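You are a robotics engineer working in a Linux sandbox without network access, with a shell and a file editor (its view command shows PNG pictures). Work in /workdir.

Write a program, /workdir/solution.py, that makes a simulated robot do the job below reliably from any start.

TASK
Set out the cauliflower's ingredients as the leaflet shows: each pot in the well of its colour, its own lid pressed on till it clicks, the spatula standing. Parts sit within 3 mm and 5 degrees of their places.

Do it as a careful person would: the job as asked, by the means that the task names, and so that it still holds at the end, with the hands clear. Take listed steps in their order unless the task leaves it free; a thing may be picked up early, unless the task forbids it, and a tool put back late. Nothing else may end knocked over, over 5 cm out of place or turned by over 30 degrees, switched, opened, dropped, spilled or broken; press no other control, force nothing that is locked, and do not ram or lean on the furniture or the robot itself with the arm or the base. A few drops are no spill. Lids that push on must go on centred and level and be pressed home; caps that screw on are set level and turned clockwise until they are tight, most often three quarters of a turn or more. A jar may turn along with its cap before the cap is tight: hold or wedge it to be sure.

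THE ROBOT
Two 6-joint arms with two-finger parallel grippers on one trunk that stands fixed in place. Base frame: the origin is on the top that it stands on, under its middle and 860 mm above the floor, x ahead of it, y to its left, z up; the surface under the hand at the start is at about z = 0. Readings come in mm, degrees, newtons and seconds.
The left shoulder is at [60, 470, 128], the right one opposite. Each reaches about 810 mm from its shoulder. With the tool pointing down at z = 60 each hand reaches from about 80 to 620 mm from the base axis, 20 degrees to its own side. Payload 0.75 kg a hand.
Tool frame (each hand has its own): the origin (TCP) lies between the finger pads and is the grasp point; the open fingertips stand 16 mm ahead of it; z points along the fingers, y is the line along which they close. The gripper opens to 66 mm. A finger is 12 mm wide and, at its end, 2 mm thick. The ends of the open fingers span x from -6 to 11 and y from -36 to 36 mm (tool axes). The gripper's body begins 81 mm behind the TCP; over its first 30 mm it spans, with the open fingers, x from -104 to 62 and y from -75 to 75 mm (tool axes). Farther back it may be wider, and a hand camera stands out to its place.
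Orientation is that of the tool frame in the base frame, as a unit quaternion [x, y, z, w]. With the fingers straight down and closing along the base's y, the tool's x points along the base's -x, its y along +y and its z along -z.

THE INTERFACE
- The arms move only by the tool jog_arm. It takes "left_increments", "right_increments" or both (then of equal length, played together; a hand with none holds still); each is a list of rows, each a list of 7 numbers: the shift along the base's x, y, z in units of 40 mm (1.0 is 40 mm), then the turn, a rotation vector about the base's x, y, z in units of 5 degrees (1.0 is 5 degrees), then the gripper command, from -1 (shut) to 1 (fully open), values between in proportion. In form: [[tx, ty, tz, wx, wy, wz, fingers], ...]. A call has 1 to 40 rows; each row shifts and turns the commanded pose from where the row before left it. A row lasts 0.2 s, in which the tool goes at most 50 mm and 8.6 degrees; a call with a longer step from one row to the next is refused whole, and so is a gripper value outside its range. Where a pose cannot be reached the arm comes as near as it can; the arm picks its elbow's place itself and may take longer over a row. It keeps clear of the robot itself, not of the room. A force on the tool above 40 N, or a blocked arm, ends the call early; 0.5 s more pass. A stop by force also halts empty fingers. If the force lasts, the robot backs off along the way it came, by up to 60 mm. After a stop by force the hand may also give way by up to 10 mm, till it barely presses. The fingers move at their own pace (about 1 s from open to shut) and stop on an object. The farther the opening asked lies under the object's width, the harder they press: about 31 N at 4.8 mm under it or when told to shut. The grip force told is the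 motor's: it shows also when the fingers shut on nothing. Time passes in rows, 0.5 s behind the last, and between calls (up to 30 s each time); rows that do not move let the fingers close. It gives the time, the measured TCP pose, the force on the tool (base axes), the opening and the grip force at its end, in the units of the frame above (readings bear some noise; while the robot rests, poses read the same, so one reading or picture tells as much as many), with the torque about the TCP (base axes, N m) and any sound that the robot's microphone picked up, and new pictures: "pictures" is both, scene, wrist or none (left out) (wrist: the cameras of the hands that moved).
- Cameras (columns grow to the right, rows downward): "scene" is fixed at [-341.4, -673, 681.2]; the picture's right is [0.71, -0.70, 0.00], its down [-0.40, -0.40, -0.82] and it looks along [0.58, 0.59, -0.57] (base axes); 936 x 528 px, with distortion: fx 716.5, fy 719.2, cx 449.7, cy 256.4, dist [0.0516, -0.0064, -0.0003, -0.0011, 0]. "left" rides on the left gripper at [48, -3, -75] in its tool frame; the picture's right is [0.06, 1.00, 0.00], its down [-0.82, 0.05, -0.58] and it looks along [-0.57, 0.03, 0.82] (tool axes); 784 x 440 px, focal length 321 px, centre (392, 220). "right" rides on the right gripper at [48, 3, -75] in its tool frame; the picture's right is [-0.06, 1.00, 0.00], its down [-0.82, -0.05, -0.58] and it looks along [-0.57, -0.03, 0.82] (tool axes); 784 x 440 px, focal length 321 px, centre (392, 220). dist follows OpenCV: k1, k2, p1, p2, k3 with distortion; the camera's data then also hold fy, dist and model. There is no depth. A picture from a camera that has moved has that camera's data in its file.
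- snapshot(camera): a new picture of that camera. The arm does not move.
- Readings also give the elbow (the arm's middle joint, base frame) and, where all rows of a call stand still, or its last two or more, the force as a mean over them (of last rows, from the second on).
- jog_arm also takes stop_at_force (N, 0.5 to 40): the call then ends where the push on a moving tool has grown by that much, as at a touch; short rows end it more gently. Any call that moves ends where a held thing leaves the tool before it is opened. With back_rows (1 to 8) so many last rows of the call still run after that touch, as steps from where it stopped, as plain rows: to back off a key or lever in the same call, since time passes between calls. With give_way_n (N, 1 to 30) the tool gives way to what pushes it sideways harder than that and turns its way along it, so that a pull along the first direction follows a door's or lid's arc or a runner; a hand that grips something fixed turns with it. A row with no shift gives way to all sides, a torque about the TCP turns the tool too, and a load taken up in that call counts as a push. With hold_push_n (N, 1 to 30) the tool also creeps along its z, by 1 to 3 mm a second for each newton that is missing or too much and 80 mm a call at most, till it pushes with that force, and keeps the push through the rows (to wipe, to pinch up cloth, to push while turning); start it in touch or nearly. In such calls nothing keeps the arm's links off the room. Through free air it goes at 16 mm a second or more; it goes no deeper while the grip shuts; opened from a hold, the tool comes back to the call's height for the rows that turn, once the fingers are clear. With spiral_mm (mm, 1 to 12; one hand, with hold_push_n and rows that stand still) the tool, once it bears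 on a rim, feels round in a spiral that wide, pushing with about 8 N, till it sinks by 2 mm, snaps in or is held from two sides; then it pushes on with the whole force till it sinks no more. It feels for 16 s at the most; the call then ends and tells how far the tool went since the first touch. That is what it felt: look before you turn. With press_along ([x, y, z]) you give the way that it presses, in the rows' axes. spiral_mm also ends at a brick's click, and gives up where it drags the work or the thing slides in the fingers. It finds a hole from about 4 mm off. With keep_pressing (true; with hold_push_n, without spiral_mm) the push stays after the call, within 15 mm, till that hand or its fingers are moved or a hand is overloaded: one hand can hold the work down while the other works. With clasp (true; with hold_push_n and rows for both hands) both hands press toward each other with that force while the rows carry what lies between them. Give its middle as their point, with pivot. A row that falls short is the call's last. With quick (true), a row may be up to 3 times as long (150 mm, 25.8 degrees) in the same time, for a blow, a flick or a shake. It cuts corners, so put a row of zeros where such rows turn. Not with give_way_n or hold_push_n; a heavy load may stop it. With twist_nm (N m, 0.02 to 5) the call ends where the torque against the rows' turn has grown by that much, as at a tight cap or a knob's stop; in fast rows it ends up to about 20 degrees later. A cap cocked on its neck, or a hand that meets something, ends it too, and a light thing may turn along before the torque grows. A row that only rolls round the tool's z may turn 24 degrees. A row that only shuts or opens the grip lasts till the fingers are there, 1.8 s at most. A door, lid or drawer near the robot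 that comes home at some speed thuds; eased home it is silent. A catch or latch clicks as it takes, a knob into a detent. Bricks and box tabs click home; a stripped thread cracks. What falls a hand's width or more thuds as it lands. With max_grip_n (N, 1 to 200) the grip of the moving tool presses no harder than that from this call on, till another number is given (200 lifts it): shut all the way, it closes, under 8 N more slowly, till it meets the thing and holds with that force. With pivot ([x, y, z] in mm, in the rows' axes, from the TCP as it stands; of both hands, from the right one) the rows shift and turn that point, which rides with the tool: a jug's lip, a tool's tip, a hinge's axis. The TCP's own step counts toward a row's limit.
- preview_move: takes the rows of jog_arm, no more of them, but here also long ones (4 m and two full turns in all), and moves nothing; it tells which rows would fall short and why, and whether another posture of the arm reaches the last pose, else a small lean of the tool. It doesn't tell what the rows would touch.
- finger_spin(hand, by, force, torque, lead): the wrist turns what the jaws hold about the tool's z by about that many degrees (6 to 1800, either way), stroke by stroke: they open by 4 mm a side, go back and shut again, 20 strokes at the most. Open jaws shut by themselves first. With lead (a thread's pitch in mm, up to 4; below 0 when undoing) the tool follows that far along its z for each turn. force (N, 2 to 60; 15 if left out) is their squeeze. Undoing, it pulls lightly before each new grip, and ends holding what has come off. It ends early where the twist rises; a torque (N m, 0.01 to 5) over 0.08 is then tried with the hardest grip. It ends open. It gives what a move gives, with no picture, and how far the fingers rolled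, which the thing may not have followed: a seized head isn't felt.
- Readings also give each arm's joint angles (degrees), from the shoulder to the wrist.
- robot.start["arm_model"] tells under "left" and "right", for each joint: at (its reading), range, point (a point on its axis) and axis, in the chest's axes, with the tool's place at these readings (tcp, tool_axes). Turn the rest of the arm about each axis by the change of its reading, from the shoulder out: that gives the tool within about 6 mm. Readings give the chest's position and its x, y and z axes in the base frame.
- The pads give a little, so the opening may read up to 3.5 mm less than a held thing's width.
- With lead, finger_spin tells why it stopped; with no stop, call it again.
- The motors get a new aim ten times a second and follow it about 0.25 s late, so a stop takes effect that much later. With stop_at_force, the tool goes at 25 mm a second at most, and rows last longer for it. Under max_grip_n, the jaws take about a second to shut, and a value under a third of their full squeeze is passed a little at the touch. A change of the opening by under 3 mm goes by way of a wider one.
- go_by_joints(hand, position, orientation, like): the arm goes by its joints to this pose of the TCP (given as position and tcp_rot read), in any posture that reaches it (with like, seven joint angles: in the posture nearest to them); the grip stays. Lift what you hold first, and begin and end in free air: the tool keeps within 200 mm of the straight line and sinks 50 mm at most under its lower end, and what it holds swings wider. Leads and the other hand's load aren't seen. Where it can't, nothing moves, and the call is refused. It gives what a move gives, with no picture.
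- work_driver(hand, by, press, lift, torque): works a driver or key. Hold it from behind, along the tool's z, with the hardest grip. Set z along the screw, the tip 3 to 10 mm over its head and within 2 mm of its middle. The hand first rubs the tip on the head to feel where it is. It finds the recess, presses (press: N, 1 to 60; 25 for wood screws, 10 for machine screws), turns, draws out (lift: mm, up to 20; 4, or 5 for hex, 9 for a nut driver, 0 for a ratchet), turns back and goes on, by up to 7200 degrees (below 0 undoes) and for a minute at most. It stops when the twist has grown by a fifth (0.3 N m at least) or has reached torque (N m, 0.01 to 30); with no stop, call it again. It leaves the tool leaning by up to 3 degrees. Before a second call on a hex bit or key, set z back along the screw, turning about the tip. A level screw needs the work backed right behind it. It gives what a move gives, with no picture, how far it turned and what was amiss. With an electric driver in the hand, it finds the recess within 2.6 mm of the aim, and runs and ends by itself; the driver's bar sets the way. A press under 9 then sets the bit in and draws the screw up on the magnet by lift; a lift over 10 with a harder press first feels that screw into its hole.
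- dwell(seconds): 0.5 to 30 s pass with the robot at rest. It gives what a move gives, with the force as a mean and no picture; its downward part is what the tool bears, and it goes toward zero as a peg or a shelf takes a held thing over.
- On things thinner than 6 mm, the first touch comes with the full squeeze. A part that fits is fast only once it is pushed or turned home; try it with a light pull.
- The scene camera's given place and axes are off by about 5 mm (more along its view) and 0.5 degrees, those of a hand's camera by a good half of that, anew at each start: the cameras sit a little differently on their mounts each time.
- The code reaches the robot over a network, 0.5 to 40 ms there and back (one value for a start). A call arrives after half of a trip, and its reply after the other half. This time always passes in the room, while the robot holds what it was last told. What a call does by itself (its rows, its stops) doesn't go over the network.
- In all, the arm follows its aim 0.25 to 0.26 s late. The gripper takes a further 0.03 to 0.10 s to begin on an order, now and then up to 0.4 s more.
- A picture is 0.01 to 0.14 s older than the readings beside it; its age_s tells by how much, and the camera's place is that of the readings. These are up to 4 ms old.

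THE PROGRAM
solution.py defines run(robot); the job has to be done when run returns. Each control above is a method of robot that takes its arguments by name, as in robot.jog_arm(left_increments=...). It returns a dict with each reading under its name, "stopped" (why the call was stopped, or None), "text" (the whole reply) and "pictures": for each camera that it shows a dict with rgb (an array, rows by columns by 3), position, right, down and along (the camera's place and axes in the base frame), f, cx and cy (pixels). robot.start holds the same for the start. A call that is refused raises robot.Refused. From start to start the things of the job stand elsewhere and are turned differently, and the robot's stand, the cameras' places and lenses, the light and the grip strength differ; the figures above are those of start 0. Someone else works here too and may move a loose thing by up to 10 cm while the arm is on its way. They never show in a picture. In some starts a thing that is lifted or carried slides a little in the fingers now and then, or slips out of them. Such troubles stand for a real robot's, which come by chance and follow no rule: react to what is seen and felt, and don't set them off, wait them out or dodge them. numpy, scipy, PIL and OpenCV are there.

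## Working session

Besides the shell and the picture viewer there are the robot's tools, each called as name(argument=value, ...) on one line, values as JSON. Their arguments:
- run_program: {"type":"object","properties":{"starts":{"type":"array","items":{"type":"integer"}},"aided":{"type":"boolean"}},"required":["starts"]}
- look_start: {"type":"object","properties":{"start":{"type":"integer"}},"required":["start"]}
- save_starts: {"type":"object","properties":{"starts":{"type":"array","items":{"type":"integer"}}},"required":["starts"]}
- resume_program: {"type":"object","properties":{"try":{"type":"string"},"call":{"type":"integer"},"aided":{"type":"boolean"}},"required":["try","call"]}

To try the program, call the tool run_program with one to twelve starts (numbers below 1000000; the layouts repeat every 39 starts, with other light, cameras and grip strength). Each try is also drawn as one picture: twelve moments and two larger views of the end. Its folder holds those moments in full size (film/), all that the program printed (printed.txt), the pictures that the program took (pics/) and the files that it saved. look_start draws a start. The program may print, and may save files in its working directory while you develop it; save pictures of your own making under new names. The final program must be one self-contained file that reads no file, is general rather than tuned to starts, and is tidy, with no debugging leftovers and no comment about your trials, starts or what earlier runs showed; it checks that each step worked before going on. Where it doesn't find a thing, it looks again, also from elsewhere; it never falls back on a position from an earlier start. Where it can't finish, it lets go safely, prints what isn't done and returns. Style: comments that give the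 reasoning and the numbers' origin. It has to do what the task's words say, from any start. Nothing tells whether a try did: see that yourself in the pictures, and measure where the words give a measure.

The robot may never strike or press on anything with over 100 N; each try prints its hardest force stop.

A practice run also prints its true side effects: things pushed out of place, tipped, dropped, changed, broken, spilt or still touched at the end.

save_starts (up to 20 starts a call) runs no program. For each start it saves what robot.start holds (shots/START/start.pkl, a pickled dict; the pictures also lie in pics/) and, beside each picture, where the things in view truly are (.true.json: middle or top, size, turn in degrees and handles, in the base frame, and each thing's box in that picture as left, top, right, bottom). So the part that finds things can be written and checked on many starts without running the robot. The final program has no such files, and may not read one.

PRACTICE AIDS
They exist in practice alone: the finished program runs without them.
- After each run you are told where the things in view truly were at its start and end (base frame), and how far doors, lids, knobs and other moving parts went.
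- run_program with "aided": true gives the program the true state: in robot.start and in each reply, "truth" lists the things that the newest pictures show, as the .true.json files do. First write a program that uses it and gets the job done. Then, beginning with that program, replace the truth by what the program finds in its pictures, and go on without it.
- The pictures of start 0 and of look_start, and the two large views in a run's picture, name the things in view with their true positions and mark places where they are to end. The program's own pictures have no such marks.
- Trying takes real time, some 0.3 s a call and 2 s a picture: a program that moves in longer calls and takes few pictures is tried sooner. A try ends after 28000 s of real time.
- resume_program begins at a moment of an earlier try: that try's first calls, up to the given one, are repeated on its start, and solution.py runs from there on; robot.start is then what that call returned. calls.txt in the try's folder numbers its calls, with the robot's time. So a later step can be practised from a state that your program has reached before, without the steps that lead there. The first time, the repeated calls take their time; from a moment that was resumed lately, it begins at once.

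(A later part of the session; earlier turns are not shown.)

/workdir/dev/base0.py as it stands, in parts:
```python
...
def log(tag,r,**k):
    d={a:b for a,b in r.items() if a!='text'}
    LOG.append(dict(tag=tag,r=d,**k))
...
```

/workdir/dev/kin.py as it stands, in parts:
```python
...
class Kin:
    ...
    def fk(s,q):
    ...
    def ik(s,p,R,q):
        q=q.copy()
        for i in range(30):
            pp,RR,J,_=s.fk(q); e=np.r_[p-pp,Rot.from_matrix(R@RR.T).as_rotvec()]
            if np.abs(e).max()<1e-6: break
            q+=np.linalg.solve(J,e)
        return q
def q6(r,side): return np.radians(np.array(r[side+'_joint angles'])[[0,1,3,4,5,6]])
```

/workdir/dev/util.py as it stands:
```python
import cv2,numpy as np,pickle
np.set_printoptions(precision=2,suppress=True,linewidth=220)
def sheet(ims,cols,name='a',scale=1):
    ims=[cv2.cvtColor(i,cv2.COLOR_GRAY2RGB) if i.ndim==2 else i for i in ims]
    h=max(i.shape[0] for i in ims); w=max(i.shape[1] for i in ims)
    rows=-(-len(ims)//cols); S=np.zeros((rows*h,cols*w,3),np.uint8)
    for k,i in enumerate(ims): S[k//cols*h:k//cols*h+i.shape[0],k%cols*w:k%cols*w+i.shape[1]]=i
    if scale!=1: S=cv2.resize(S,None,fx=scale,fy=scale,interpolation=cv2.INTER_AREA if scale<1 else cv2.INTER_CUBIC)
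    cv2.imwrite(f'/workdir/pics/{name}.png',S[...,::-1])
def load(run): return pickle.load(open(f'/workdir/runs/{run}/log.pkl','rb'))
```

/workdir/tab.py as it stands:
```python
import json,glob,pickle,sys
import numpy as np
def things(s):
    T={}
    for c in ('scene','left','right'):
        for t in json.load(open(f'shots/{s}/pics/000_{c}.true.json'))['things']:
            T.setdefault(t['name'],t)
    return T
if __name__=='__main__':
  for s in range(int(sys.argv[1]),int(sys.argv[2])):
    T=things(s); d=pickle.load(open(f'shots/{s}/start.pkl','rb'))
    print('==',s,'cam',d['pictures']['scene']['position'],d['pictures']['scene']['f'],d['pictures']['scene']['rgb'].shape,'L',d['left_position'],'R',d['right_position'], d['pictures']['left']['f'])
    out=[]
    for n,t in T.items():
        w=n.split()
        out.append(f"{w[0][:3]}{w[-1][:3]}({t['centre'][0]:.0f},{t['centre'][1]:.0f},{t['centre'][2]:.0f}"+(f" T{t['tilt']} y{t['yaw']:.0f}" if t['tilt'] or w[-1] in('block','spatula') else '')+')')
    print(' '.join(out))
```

View /workdir/pics/a.png

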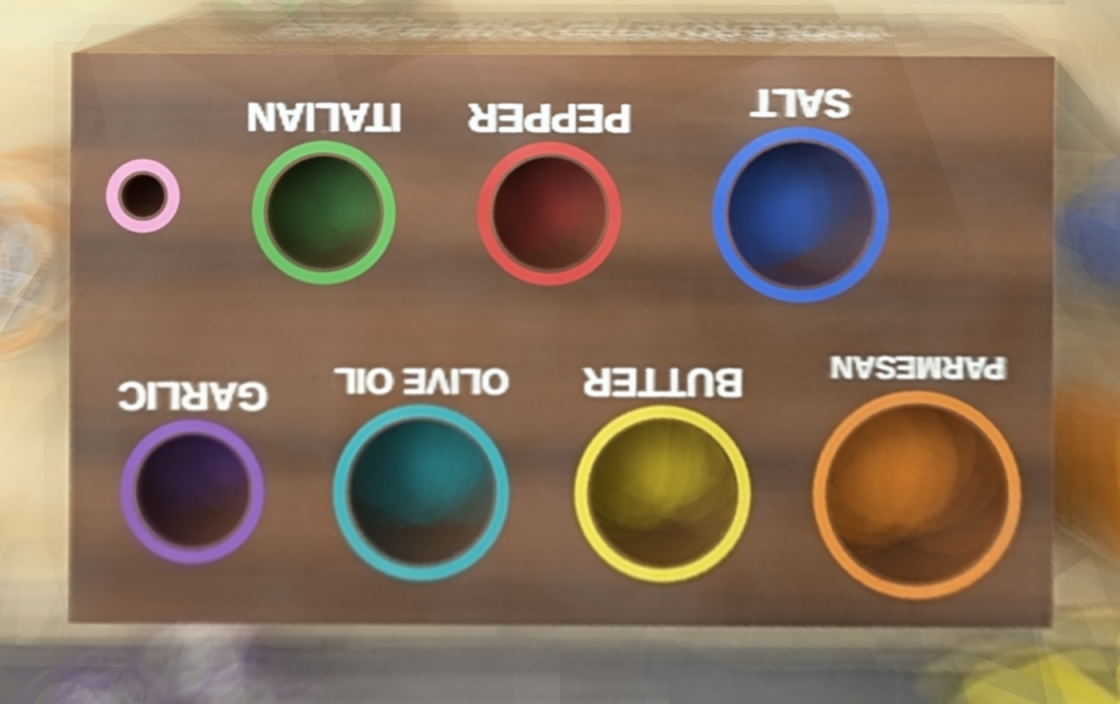

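```bash
cd /workdir/dev; cat > a6.py <<'E'
from util import *
from kin import *
from scipy.optimize import least_squares
W0,views=pickle.load(open('views.pkl','rb'))
W=dict(pink=(-45,-132,11.6),green=(-40,-75,22.6),red=(-40,-4,22.6),blue=(-40,75,27.6),purple=(48,-116,22.6),teal=(48,-44,27.6),yellow=(48,32,27.6),orange=(48,112,32.6))
BL={'0':(270,0),'1':(320,50),'5':(320,-50)}
A=np.array([W0[k][:2] for k in W]);B=np.array([W[k][:2] for k in W],float)
a=(A-A.mean(0))@[1,1j]; b=(B-B.mean(0))@[1,1j]; z=(b@a.conj())/(a@a.conj()); print(abs(z),np.angle(z),np.abs(z*a-b))
Rz=Rot.from_euler('z',np.angle(z)).as_matrix()
data={}
for v in views:
    c=abs(z)*Rz@(v['c']-[*A.mean(0),48])+[*B.mean(0),48]+[*BL[v['s']],0]; R=Rz@v['R']
    r=v['e']['r']; s=v['e']['side']
    if len({e[0] for e in v['E']})<4: continue
    data.setdefault((v['s'],s),[]).append(dict(c=c,R=R,c0=v['c0']+[*BL[v['s']],0],R0=v['R0'],r=r,tag=v['e']['tag'],e=v['e']))
pickle.dump(data,open('cal.pkl','wb'))
for (st,s),D in data.items():
    K=Kin(load('005_start'+st)[0]['r'],s)
    for d in D:
        r=d['r']; pm=np.array(r[s+'_position']);Rm=Rot.from_quat(r[s+'_tcp_rot']).as_matrix(); d['q']=K.ik(pm,Rm,q6(r,s))
        d['mc']=Rm.T@(d['c0']-pm); d['mR']=Rm.T@d['R0']; d['dir']=np.degrees(K.ik(d['e']['cp'],d['e']['cR'],d['q'])-d['q'])
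    mc=np.mean([d['mc'] for d in D],0); mR=Rot.from_matrix([d['mR'] for d in D]).mean().as_matrix(); md=np.mean([d['dir'] for d in D],0)
    print(st,s,len(D),'mount',mc,'raw',np.mean([np.r_[d['c']-d['c0'],Rot.from_matrix(d['R']@d['R0'].T).as_rotvec(degrees=True)] for d in D],0))
    def f(x,mode):
        out=[]
        for d in D:
            q=d['q']; p,R,J,pts=K.fk(q)
            dq=x[:6].copy()
            if mode>0:
                g=np.array([0,0,-1.]); tau=np.zeros(6)
                for m,pt,i in((.8,(pts[1]+pts[2])/2,2),(.8,pts[3],4),(.9,p-R[:,2]*110,6)):
                    for j in range(i): tau[j]+=np.cross(pt-pts[j],g*m*9.81)@J[3:,j]/1000
                dq+=x[12:18]*tau
            if mode>1: dq+=x[18:24]*np.clip((d['dir']-md)/.3,-1,1)
            p,R,_,_=K.fk(q+np.radians(dq))
            c=p+R@(mc+x[6:9]); Rc=R@Rot.from_rotvec(x[9:12],degrees=True).as_matrix()@mR
            out.append(np.r_[c-d['c'],Rot.from_matrix(Rc@d['R'].T).as_rotvec(degrees=True)*3])
        return np.r_[np.ravel(out),x/np.r_[[3]*6,[3]*3,[.4]*3,[2]*6,[1]*6]*.5]
    for mode in(0,1,2):
        o=least_squares(f,np.zeros(24),args=(mode,),loss='soft_l1'); e=o.fun[:-24].reshape(-1,6)/[1,1,1,3,3,3]
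        print('  ',mode,'rms',e.std(0),'dq',o.x[:6],'cam',o.x[6:12],*((o.x[12:18],) if mode else ()),*((o.x[18:],) if mode>1 else ()))
E
time python3 a6.py
```

```text
1.0068447537241494 0.006021722604253176 [0.08 0.01 0.05 0.02 0.04 0.03 0.02 0.05]
0 left 24 mount [ 47.86  -3.07 -74.55] raw [-1.08 -2.23 -3.92  0.76 -2.74 -0.38]
   0 rms [0.95 0.43 0.43 0.12 0.11 0.09] dq [ 1.25  0.47 -0.48 -2.85 -0.14  1.45] cam [ 0.33  1.67  2.02 -0.08 -0.43 -0.05]
   1 rms [0.84 0.44 0.41 0.08 0.12 0.09] dq [ 1.24  0.21 -1.45 -2.9  -0.14  1.46] cam [ 0.2   1.44  2.52 -0.08 -0.36 -0.05] [-0.    0.02  0.24 -0.97  0.06  0.  ]
   2 rms [0.79 0.47 0.36 0.07 0.13 0.08] dq [ 1.23  0.11 -1.61 -2.87 -0.16  1.45] cam [-0.01  1.31  2.47 -0.09 -0.39 -0.04] [-0.    0.04  0.29 -0.89  0.   -0.  ] [-0.03 -0.03  0.01  0.03 -0.05  0.02]
0 right 24 mount [ 47.12   2.11 -75.15] raw [-4.93  3.24  2.74  2.87  1.56 -1.88]
   0 rms [0.3  0.46 0.85 0.13 0.1  0.07] dq [-0.3  -0.74  0.93  2.67 -1.74  1.03] cam [ 0.41  1.7  -1.2  -0.24 -0.3  -0.01]
   1 rms [0.32 0.45 0.39 0.12 0.13 0.07] dq [-0.27 -1.35  1.59  2.65 -1.94  1.06] cam [ 0.11  1.73 -2.06 -0.22 -0.25 -0.01] [-0.    0.1  -0.12 -0.39 -0.15 -0.  ]
   2 rms [0.33 0.37 0.37 0.11 0.14 0.07] dq [-0.26 -1.29  1.28  2.68 -1.99  1.06] cam [ 0.12  1.52 -2.   -0.15 -0.22 -0.  ] [ 0.    0.09 -0.05 -0.41 -0.14 -0.  ] [ 0.   -0.04 -0.05 -0.05  0.02 -0.  ]
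1 left 24 mount [ 47.55  -3.15 -74.71] raw [-5.33 -5.53 -3.82 -1.89 -0.51  0.11]
   0 rms [0.49 0.78 0.67 0.14 0.16 0.07] dq [ 0.4  -0.57  0.75  0.72 -1.99  0.26] cam [ 0.91 -3.32  3.67 -0.03 -0.05  0.04]
   1 rms [0.39 0.77 0.29 0.14 0.17 0.06] dq [ 0.38 -1.15  0.46  0.73 -2.2   0.24] cam [ 0.54 -3.6   3.15 -0.07  0.04  0.04] [-0.    0.08  0.12 -0.05 -0.38  0.  ]
   2 rms [0.4  0.73 0.28 0.14 0.17 0.06] dq [ 0.39 -1.1   0.61  0.73 -2.28  0.24] cam [ 0.75 -3.49  2.9  -0.1   0.08  0.04] [-0.    0.08  0.08 -0.18 -0.39  0.  ] [ 0.02 -0.03 -0.03 -0.03 -0.04  0.04]
1 right 24 mount [ 46.89   2.62 -75.06] raw [ 1.18  1.22 -1.08 -2.17  0.44 -4.05]
   0 rms [0.56 0.65 0.82 0.09 0.15 0.06] dq [-0.34  0.7  -0.51 -1.05  1.49  3.99] cam [-0.45  2.37 -1.    0.09  0.23  0.03]
   1 rms [0.35 0.48 0.41 0.1  0.14 0.07] dq [-0.32  1.46 -0.69 -1.11  1.67  4.01] cam [ 0.13  2.01 -0.05  0.05  0.26  0.03] [-0.   -0.09 -0.03 -0.62  0.65  0.01]
   2 rms [0.34 0.45 0.39 0.09 0.15 0.07] dq [-0.34  1.42 -0.62 -1.08  1.62  3.99] cam [ 0.07  2.15 -0.1   0.08  0.27  0.03] [-0.   -0.09 -0.03 -0.53  0.63  0.01] [-0.03 -0.01 -0.02 -0.03 -0.02  0.03]
5 left 23 mount [ 47.83  -2.57 -74.76] raw [ 6.02 -1.34 -4.   -0.43  1.61 -0.11]
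   0 rms [0.64 0.43 0.22 0.07 0.08 0.07] dq [-0.81 -0.17  0.06  1.82  0.46 -1.24] cam [-5.17 -0.    6.49 -0.03  0.09  0.02]
   1 rms [0.61 0.44 0.22 0.07 0.08 0.07] dq [-0.81 -0.13  0.45  1.83  0.45 -1.24] cam [-5.11  0.03  6.32 -0.02  0.07  0.02] [ 0.   -0.   -0.1   0.43  0.06 -0.  ]
   2 rms [0.59 0.44 0.18 0.07 0.08 0.07] dq [-0.8  -0.06  0.5   1.84  0.47 -1.23] cam [-5.18  0.19  6.45 -0.04  0.06  0.02] [ 0.   -0.01 -0.11  0.34  0.06 -0.  ] [ 0.    0.01 -0.03 -0.01 -0.01 -0.01]
5 right 24 mount [ 48.31   2.72 -75.2 ] raw [ 1.21 -1.15 -3.94  1.27  1.3   2.1 ]
   0 rms [0.62 0.34 0.27 0.05 0.08 0.06] dq [-0.88 -0.33  0.81  2.23 -0.75 -3.5 ] cam [-0.99  1.88  2.79 -0.14  0.18 -0.08]
   1 rms [0.59 0.35 0.26 0.06 0.08 0.06] dq [-0.88 -0.27  1.07  2.24 -0.75 -3.5 ] cam [-0.96  1.84  2.58 -0.14  0.17 -0.08] [-0.   -0.01 -0.06 -0.02 -0.1   0.  ]
   2 rms [0.56 0.31 0.26 0.05 0.08 0.05] dq [-0.89 -0.23  0.96  2.25 -0.75 -3.52] cam [-1.19  1.96  2.66 -0.13  0.14 -0.08] [ 0.   -0.02 -0.03  0.09 -0.05  0.  ] [-0.03 -0.   -0.05  0.01 -0.04  0.03]
real	1m20.456s
user	1m19.885s
sys	0m0.676s
```

```bash
cd /workdir/dev
python3 -c "
from util import *
L=load('005_start5'); I=[e['r']['pictures'][e['side']]['rgb'] for e in L if e['tag']=='survey'][2:]
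out=[]
for im in I:
    g=(255*(im/255.)**.5).astype(np.uint8)[130:]
    g=cv2.resize(g,None,fx=2,fy=2,interpolation=cv2.INTER_CUBIC)
    for x in range(0,784,50): cv2.line(g,(2*x,0),(2*x,8),(255,0,0)); cv2.putText(g,str(x),(2*x,20),0,.4,(255,0,0))
    for y in range(150,440,50): cv2.line(g,(0,2*(y-130)),(8,2*(y-130)),(255,0,0)); cv2.putText(g,str(y),(10,2*(y-130)),0,.4,(255,0,0))
    out.append(g)
sheet(out,1)
im=cv2.imread('../runs/005_start5/film/00_0s.png'); print(im.shape)
a=cv2.imread('../shots/5/pics/000_scene.png')[0:200,390:590]; b=cv2.imread('../shots/20/pics/000_scene.png')[0:220,370:700]; c=cv2.imread('../shots/17/pics/000_scene.png')[0:170,460:700]
sheet([(255*(i[...,::-1]/255.)**.55).astype(np.uint8) for i in(a,b[:,:200],c[:,:230])],3,'b',2.4)
"
```

```text
(400, 640, 3)
```

View /workdir/pics/a.png

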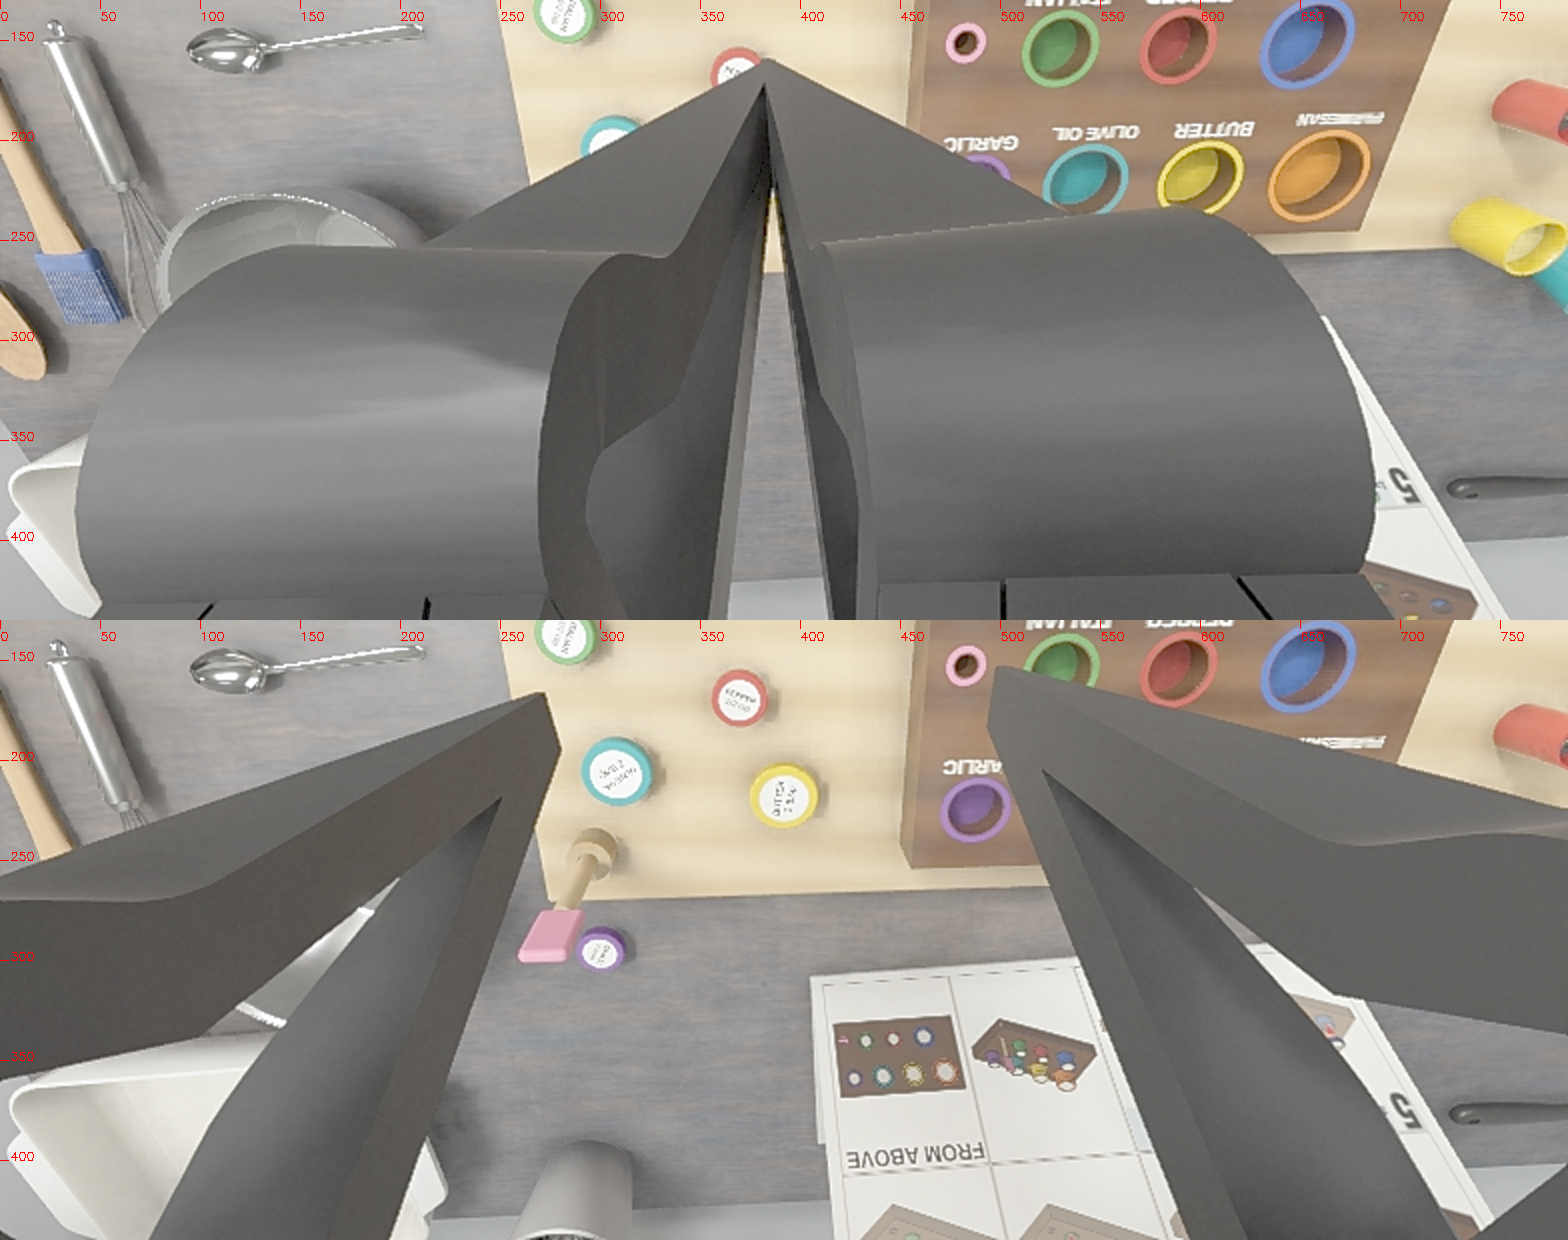

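View /workdir/pics/b.png

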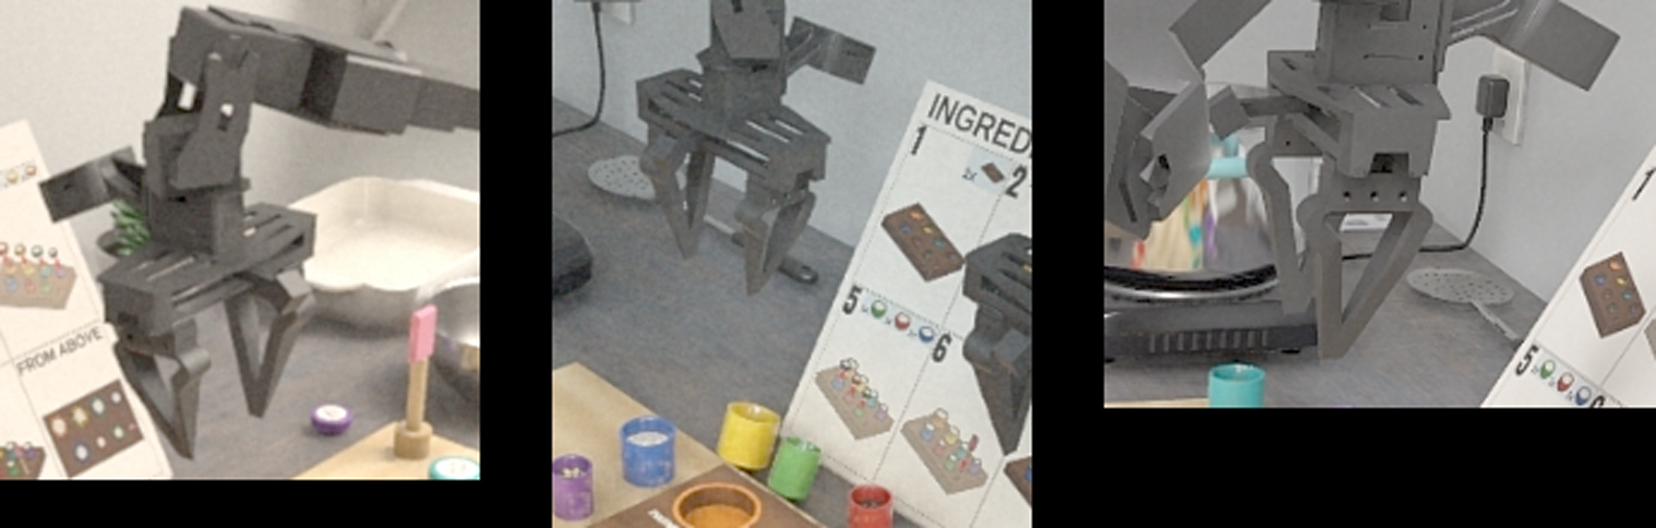

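```bash
cd /workdir/dev; cat > a7.py <<'E'
from util import *
W,views=pickle.load(open('views.pkl','rb'))
def proj(X,c,R): 
    Y=(X-c)@R; return Y[:,:2]/np.maximum(Y[:,2:],1)*321.1+[392,220]
def circ(w,dr=0,n=60):
    a=np.arange(n)*2*np.pi/n; return np.c_[w[0]+(w[2]+dr)*np.cos(a),w[1]+(w[2]+dr)*np.sin(a),np.full(n,48.)]
S={}
for v in views:
    d=S.setdefault((v['s'],v['e']['side']),{})
    def col(X):
        u=proj(X,v['c'],v['R']); m=(u[:,0]>2)&(u[:,0]<781)&(u[:,1]>2)&((u[:,1]<140)|((abs(u[:,0]-385)<90)&(u[:,1]<430))); u=np.round(u[m]).astype(int)
        return v['rgb'][u[:,1],u[:,0]]
    for k,w in W.items(): d.setdefault(k,[]).append(col(circ(w,-2)))
    d.setdefault('wal',[]).append(col(circ(W['red'],5)))
    d.setdefault('brd',[]).append(col(np.c_[np.full(40,-118),np.linspace(-150,150,40),np.full(40,12)]))
    d.setdefault('fin',[]).append(v['rgb'][270:290,20:100].reshape(-1,3)); d['fin'].append(v['rgb'][250:280,700:760].reshape(-1,3))
for k,d in S.items():
    o=[]
    for c,a in d.items():
        a=np.vstack(a); m=np.median(a,0); h=cv2.cvtColor((m[None,None]/255).astype(np.float32),cv2.COLOR_RGB2HSV)[0,0]
        o.append('%s %3d/%2d/%2d'%(c[:3],h[0],h[1]*100,h[2]*99))
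    print(k[0],k[1][0],' '.join(o))
F=[]
for s in range(40):
    d=pickle.load(open(f'../shots/{s}/start.pkl','rb'))
    for c in('left','right'):
        im=d['pictures'][c]['rgb']; m=np.median(np.vstack([im[270:290,20:100].reshape(-1,3),im[250:280,700:760].reshape(-1,3)]),0)
        f=im.reshape(-1,3).astype(float); w=f[(f.max(1)<250)&(f.min(1)>.7*f.max(1))&(f.min(1)>130)]; w=np.median(w,0)
        F.append([m[0]/m[1],m[2]/m[1],m[1],w[0]/w[1],w[2]/w[1]])
print(np.percentile(F,[0,10,50,90,100],axis=0))
E
python3 a7.py
```

```text
0 l pin 332/21/99 gre 109/44/84 red   3/59/97 blu 220/55/92 pur 278/38/72 tea 179/51/73 yel  52/62/98 ora  28/70/96 wal  23/37/59 brd  47/17/99 fin  26/19/17
0 r pin 321/27/92 gre 120/48/71 red   2/64/76 blu 220/69/85 pur 262/50/76 tea 186/69/70 yel  55/68/85 ora  30/69/85 wal  25/40/41 brd  50/18/84 fin 179/ 2/15
1 l pin 332/29/94 gre 116/41/70 red   0/59/80 blu 221/61/80 pur 270/43/64 tea 185/56/66 yel  50/65/88 ora  28/71/86 wal  19/34/46 brd  36/18/90 fin  23/11/16
1 r pin 331/34/83 gre 116/48/60 red   2/66/72 blu 222/68/71 pur 268/50/65 tea 185/67/57 yel  50/72/81 ora  28/71/79 wal  22/43/38 brd  38/26/77 fin   0/ 2/14
5 l pin 349/26/98 gre 101/48/73 red   5/64/88 blu 221/51/79 pur 290/35/59 tea 174/47/66 yel  48/60/97 ora  27/68/95 wal  23/46/54 brd  38/26/95 fin  29/26/17
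5 r pin 339/36/88 gre 111/52/59 red   3/70/72 blu 221/68/68 pur 273/48/61 tea 181/67/56 yel  49/76/82 ora  27/76/80 wal  25/50/37 brd  39/32/80 fin  35/14/13
[[ 0.91  0.81 26.    0.92  0.84]
 [ 0.96  0.92 34.9   0.99  0.87]
 [ 1.02  0.98 43.5   1.03  0.93]
 [ 1.08  1.02 55.    1.07  0.98]
 [ 1.12  1.06 60.    1.09  1.03]]
```

```bash
cd /workdir/dev; cat > a8.py <<'E'
from util import *
from scipy.optimize import least_squares
from scipy.spatial.transform import Rotation as Rot
# finger silhouette edges: shared 3D lines + one camera shift per picture set
sets=[]
def mount(r,side):
    p=r['pictures'][side]; R=Rot.from_quat(r[side+'_tcp_rot']).as_matrix(); sg=1 if side=='left' else -1
    M=np.array([[.06*sg,1,0],[-.82,.05*sg,-.58],[-.57,.03*sg,.82]]).T
    return np.array([48,-3*sg,-75.]),R.T@np.c_[p['right'],p['down'],p['along']]
for s in range(40):
    d=pickle.load(open(f'../shots/{s}/start.pkl','rb'))
    for c in('left','right'): sets.append(dict(m=mount(d,c),ims=[(d['pictures'][c]['rgb'],d[c+'_width'])],n=(s,c)))
for run in '015':
    for e in load('005_start'+run):
        if e['tag']=='survey' and e['r'][e['side']+'_width']<10:
            [x for x in sets if x['n']==(int(run),e['side'])][0]['ims'].append((e['r']['pictures'][e['side']]['rgb'],e['r'][e['side']+'_width'])); print(e['r'][e['side']+'_width'],end=' ')
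def lines(m):
    A0,A1,B0,B1=np.array([m[0],m[1],m[2]]),np.array([m[3],m[4],-30]),np.array([m[5],m[6],m[2]]),np.array([m[7],m[8],-30])
    return [(A0,A1),(np.array([m[0],m[6],m[2]]),B0),(B0,B1)]
m0=np.array([8,1.5,15.5,16,22,-2,0,-17,3.]); T=np.linspace(.1,.9,12)
def pts(m,t,S,w):
    U=[];N=[]
    for sg in(-1,1):
        for k,(a,b) in enumerate(lines(m)):
            X=(a+(b-a)*T[:,None]+[0,w/2,0])*[1,sg,1]; Y=(X-S['m'][0]-t)@S['m'][1]; u=Y[:,:2]/Y[:,2:]*321.1+[392,220]
            d=u[-1]-u[0]; d/=np.linalg.norm(d); n=np.array([d[1],-d[0]])*sg*(1 if k==0 else -1)
            U.append(u);N.append(np.tile(n,(len(T),1)))
    return np.vstack(U),np.vstack(N)
def meas(im,u,n,L):
    im=cv2.GaussianBlur(im.astype(np.float32),(0,0),.8); s=np.arange(-L-2,L+2.01,.5); U=(u[:,None]+n[:,None]*s[None,:,None]).astype(np.float32)
    C=np.log(cv2.remap(im,U[...,0],U[...,1],cv2.INTER_LINEAR,borderMode=cv2.BORDER_REPLICATE).max(2)+30); g=C[:,4:]-C[:,:-4]; j=g.argmax(1)
    return u+n*s[j+2][:,None],g.max(1)>.2
m=m0; 
for S in sets: S['t']=np.zeros(3)
for L in(25,15,6,4,3):
    for S in sets:
        S['E']=[]
        for im,w in S['ims']:
            u,n=pts(m,S['t'],S,w); p,ok=meas(im,u,n,L)
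            if w<10: ok[12:24]=ok[48:60]=False; ok[24:30]=ok[60:66]=False
            S['E'].append((w,p,ok))
    def r(m,t,S): return np.concatenate([(((lambda a:((a[0]-p)*a[1]).sum(1))(pts(m,t,S,w))))[ok] for w,p,ok in S['E']])
    H=np.eye(9)*.01;g=np.zeros(9); Hm=np.zeros((3,9))
    for S in sets:
        S['t']=least_squares(lambda t:np.r_[r(m,t,S),t*.2],S['t'],loss='cauchy',f_scale=L/5).x
        e=r(m,S['t'],S); S['rms']=np.median(abs(e)); w=1/np.sqrt(1+(e/(L/5))**2)
        Jt=np.array([(r(m,S['t']+d*.01,S)-e)/.01 for d in np.eye(3)]).T*w[:,None]; Jm=np.array([(r(m+d*.01,S['t'],S)-e)/.01 for d in np.eye(9)]).T*w[:,None]
        Jm-=Jt@np.linalg.lstsq(Jt,Jm,rcond=None)[0]; H+=Jm.T@Jm; g+=Jm.T@(e*w)
    m=m-np.linalg.solve(H+np.eye(9),g); t=np.array([S['t'] for S in sets])
    print(L,m,t.mean(0),t.std(0),np.percentile([S['rms'] for S in sets],[50,90,100]))
for S in sets:
    if len(S['ims'])>1: print(S['n'],S['t'],S['rms'])
for c in('left','right'): print(Rot.from_matrix([S['m'][1] for S in sets if S['n'][1]==c]).mean().as_matrix().T.round(4).tolist())
E
python3 a8.py
```

```text
0.0 0.0 0.0 0.0 0.0 0.0 25 [  8.43  -0.34  15.12  16.68  21.43  -1.59  -1.   -18.46   3.64] [-1.81  0.04  0.15] [2.45 1.87 3.59] [0.77 1.4  3.06]
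15 [  8.04   0.33  15.42  17.05  20.7   -1.59  -1.03 -18.43   3.68] [-2.3   0.04  2.28] [2.53 1.86 3.38] [0.38 0.59 2.98]
6 [  8.03   0.37  15.41  16.97  20.81  -1.54  -1.07 -18.37   3.64] [-2.31  0.04  2.62] [2.53 1.86 3.36] [0.33 0.52 2.58]
4 [  8.02   0.4   15.41  16.94  20.85  -1.52  -1.11 -18.36   3.61] [-2.36  0.04  2.72] [2.54 1.85 3.33] [0.3  0.52 2.07]
3 [  8.01   0.35  15.44  16.92  20.84  -1.54  -1.09 -18.3    3.58] [-2.39  0.04  2.82] [2.55 1.86 3.33] [0.33 0.45 0.63]
(0, 'left') [-2.12  2.9   4.02] 0.3317275280982455
(0, 'right') [-2.67  1.11  1.1 ] 0.4290629257019408
(1, 'left') [-2.39 -2.8   5.57] 0.11270937247239902
(1, 'right') [-2.71  0.96  3.49] 0.1025177359277103
(5, 'left') [-6.88  0.71  9.72] 0.4502451367171335
(5, 'right') [-2.07  1.86  6.58] 0.11870117768973985
[[0.0603, 0.9982, 0.0002], [-0.8167, 0.0494, -0.575], [-0.574, 0.0346, 0.8182]]
[[-0.0596, 0.9982, -0.0001], [-0.8168, -0.0489, -0.5748], [-0.5738, -0.0342, 0.8183]]
```

```bash
cd /workdir/dev; sed -i 's/e\[.r.\]\[e\[.side.\]+._width.\])); print.*$/WW))/; s/^sets=\[\]/import sys; sets=[]; WW=float(sys.argv[1])/; s/^m0=np.array(\[8,1.5,15.5,16,22,-2,0,-17,3.\])/m0=np.array([8.5,1.5,15.7,17.5,22,-1,0,-18,4.5])/' a8.py; python3 a8.py -2.2 | tail -9 | head -7
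```

```text
3 [  8.68   1.54  15.63  17.67  22.03  -1.17  -0.04 -18.08   4.7 ] [-0.51  0.01  0.22] [2.66 1.93 3.73] [0.34 0.46 0.61]
(0, 'left') [-0.18  2.9   1.32] 0.4156958914261643
(0, 'right') [-0.75  1.27 -1.71] 0.4330033502777766
(1, 'left') [-0.48 -3.01  3.  ] 0.0954168185487926
(1, 'right') [-0.8   1.08  0.82] 0.07147252690253515
(5, 'left') [-5.08  0.64  7.25] 0.38634273469914016
(5, 'right') [-0.12  2.    3.98] 0.10371631308142766
```

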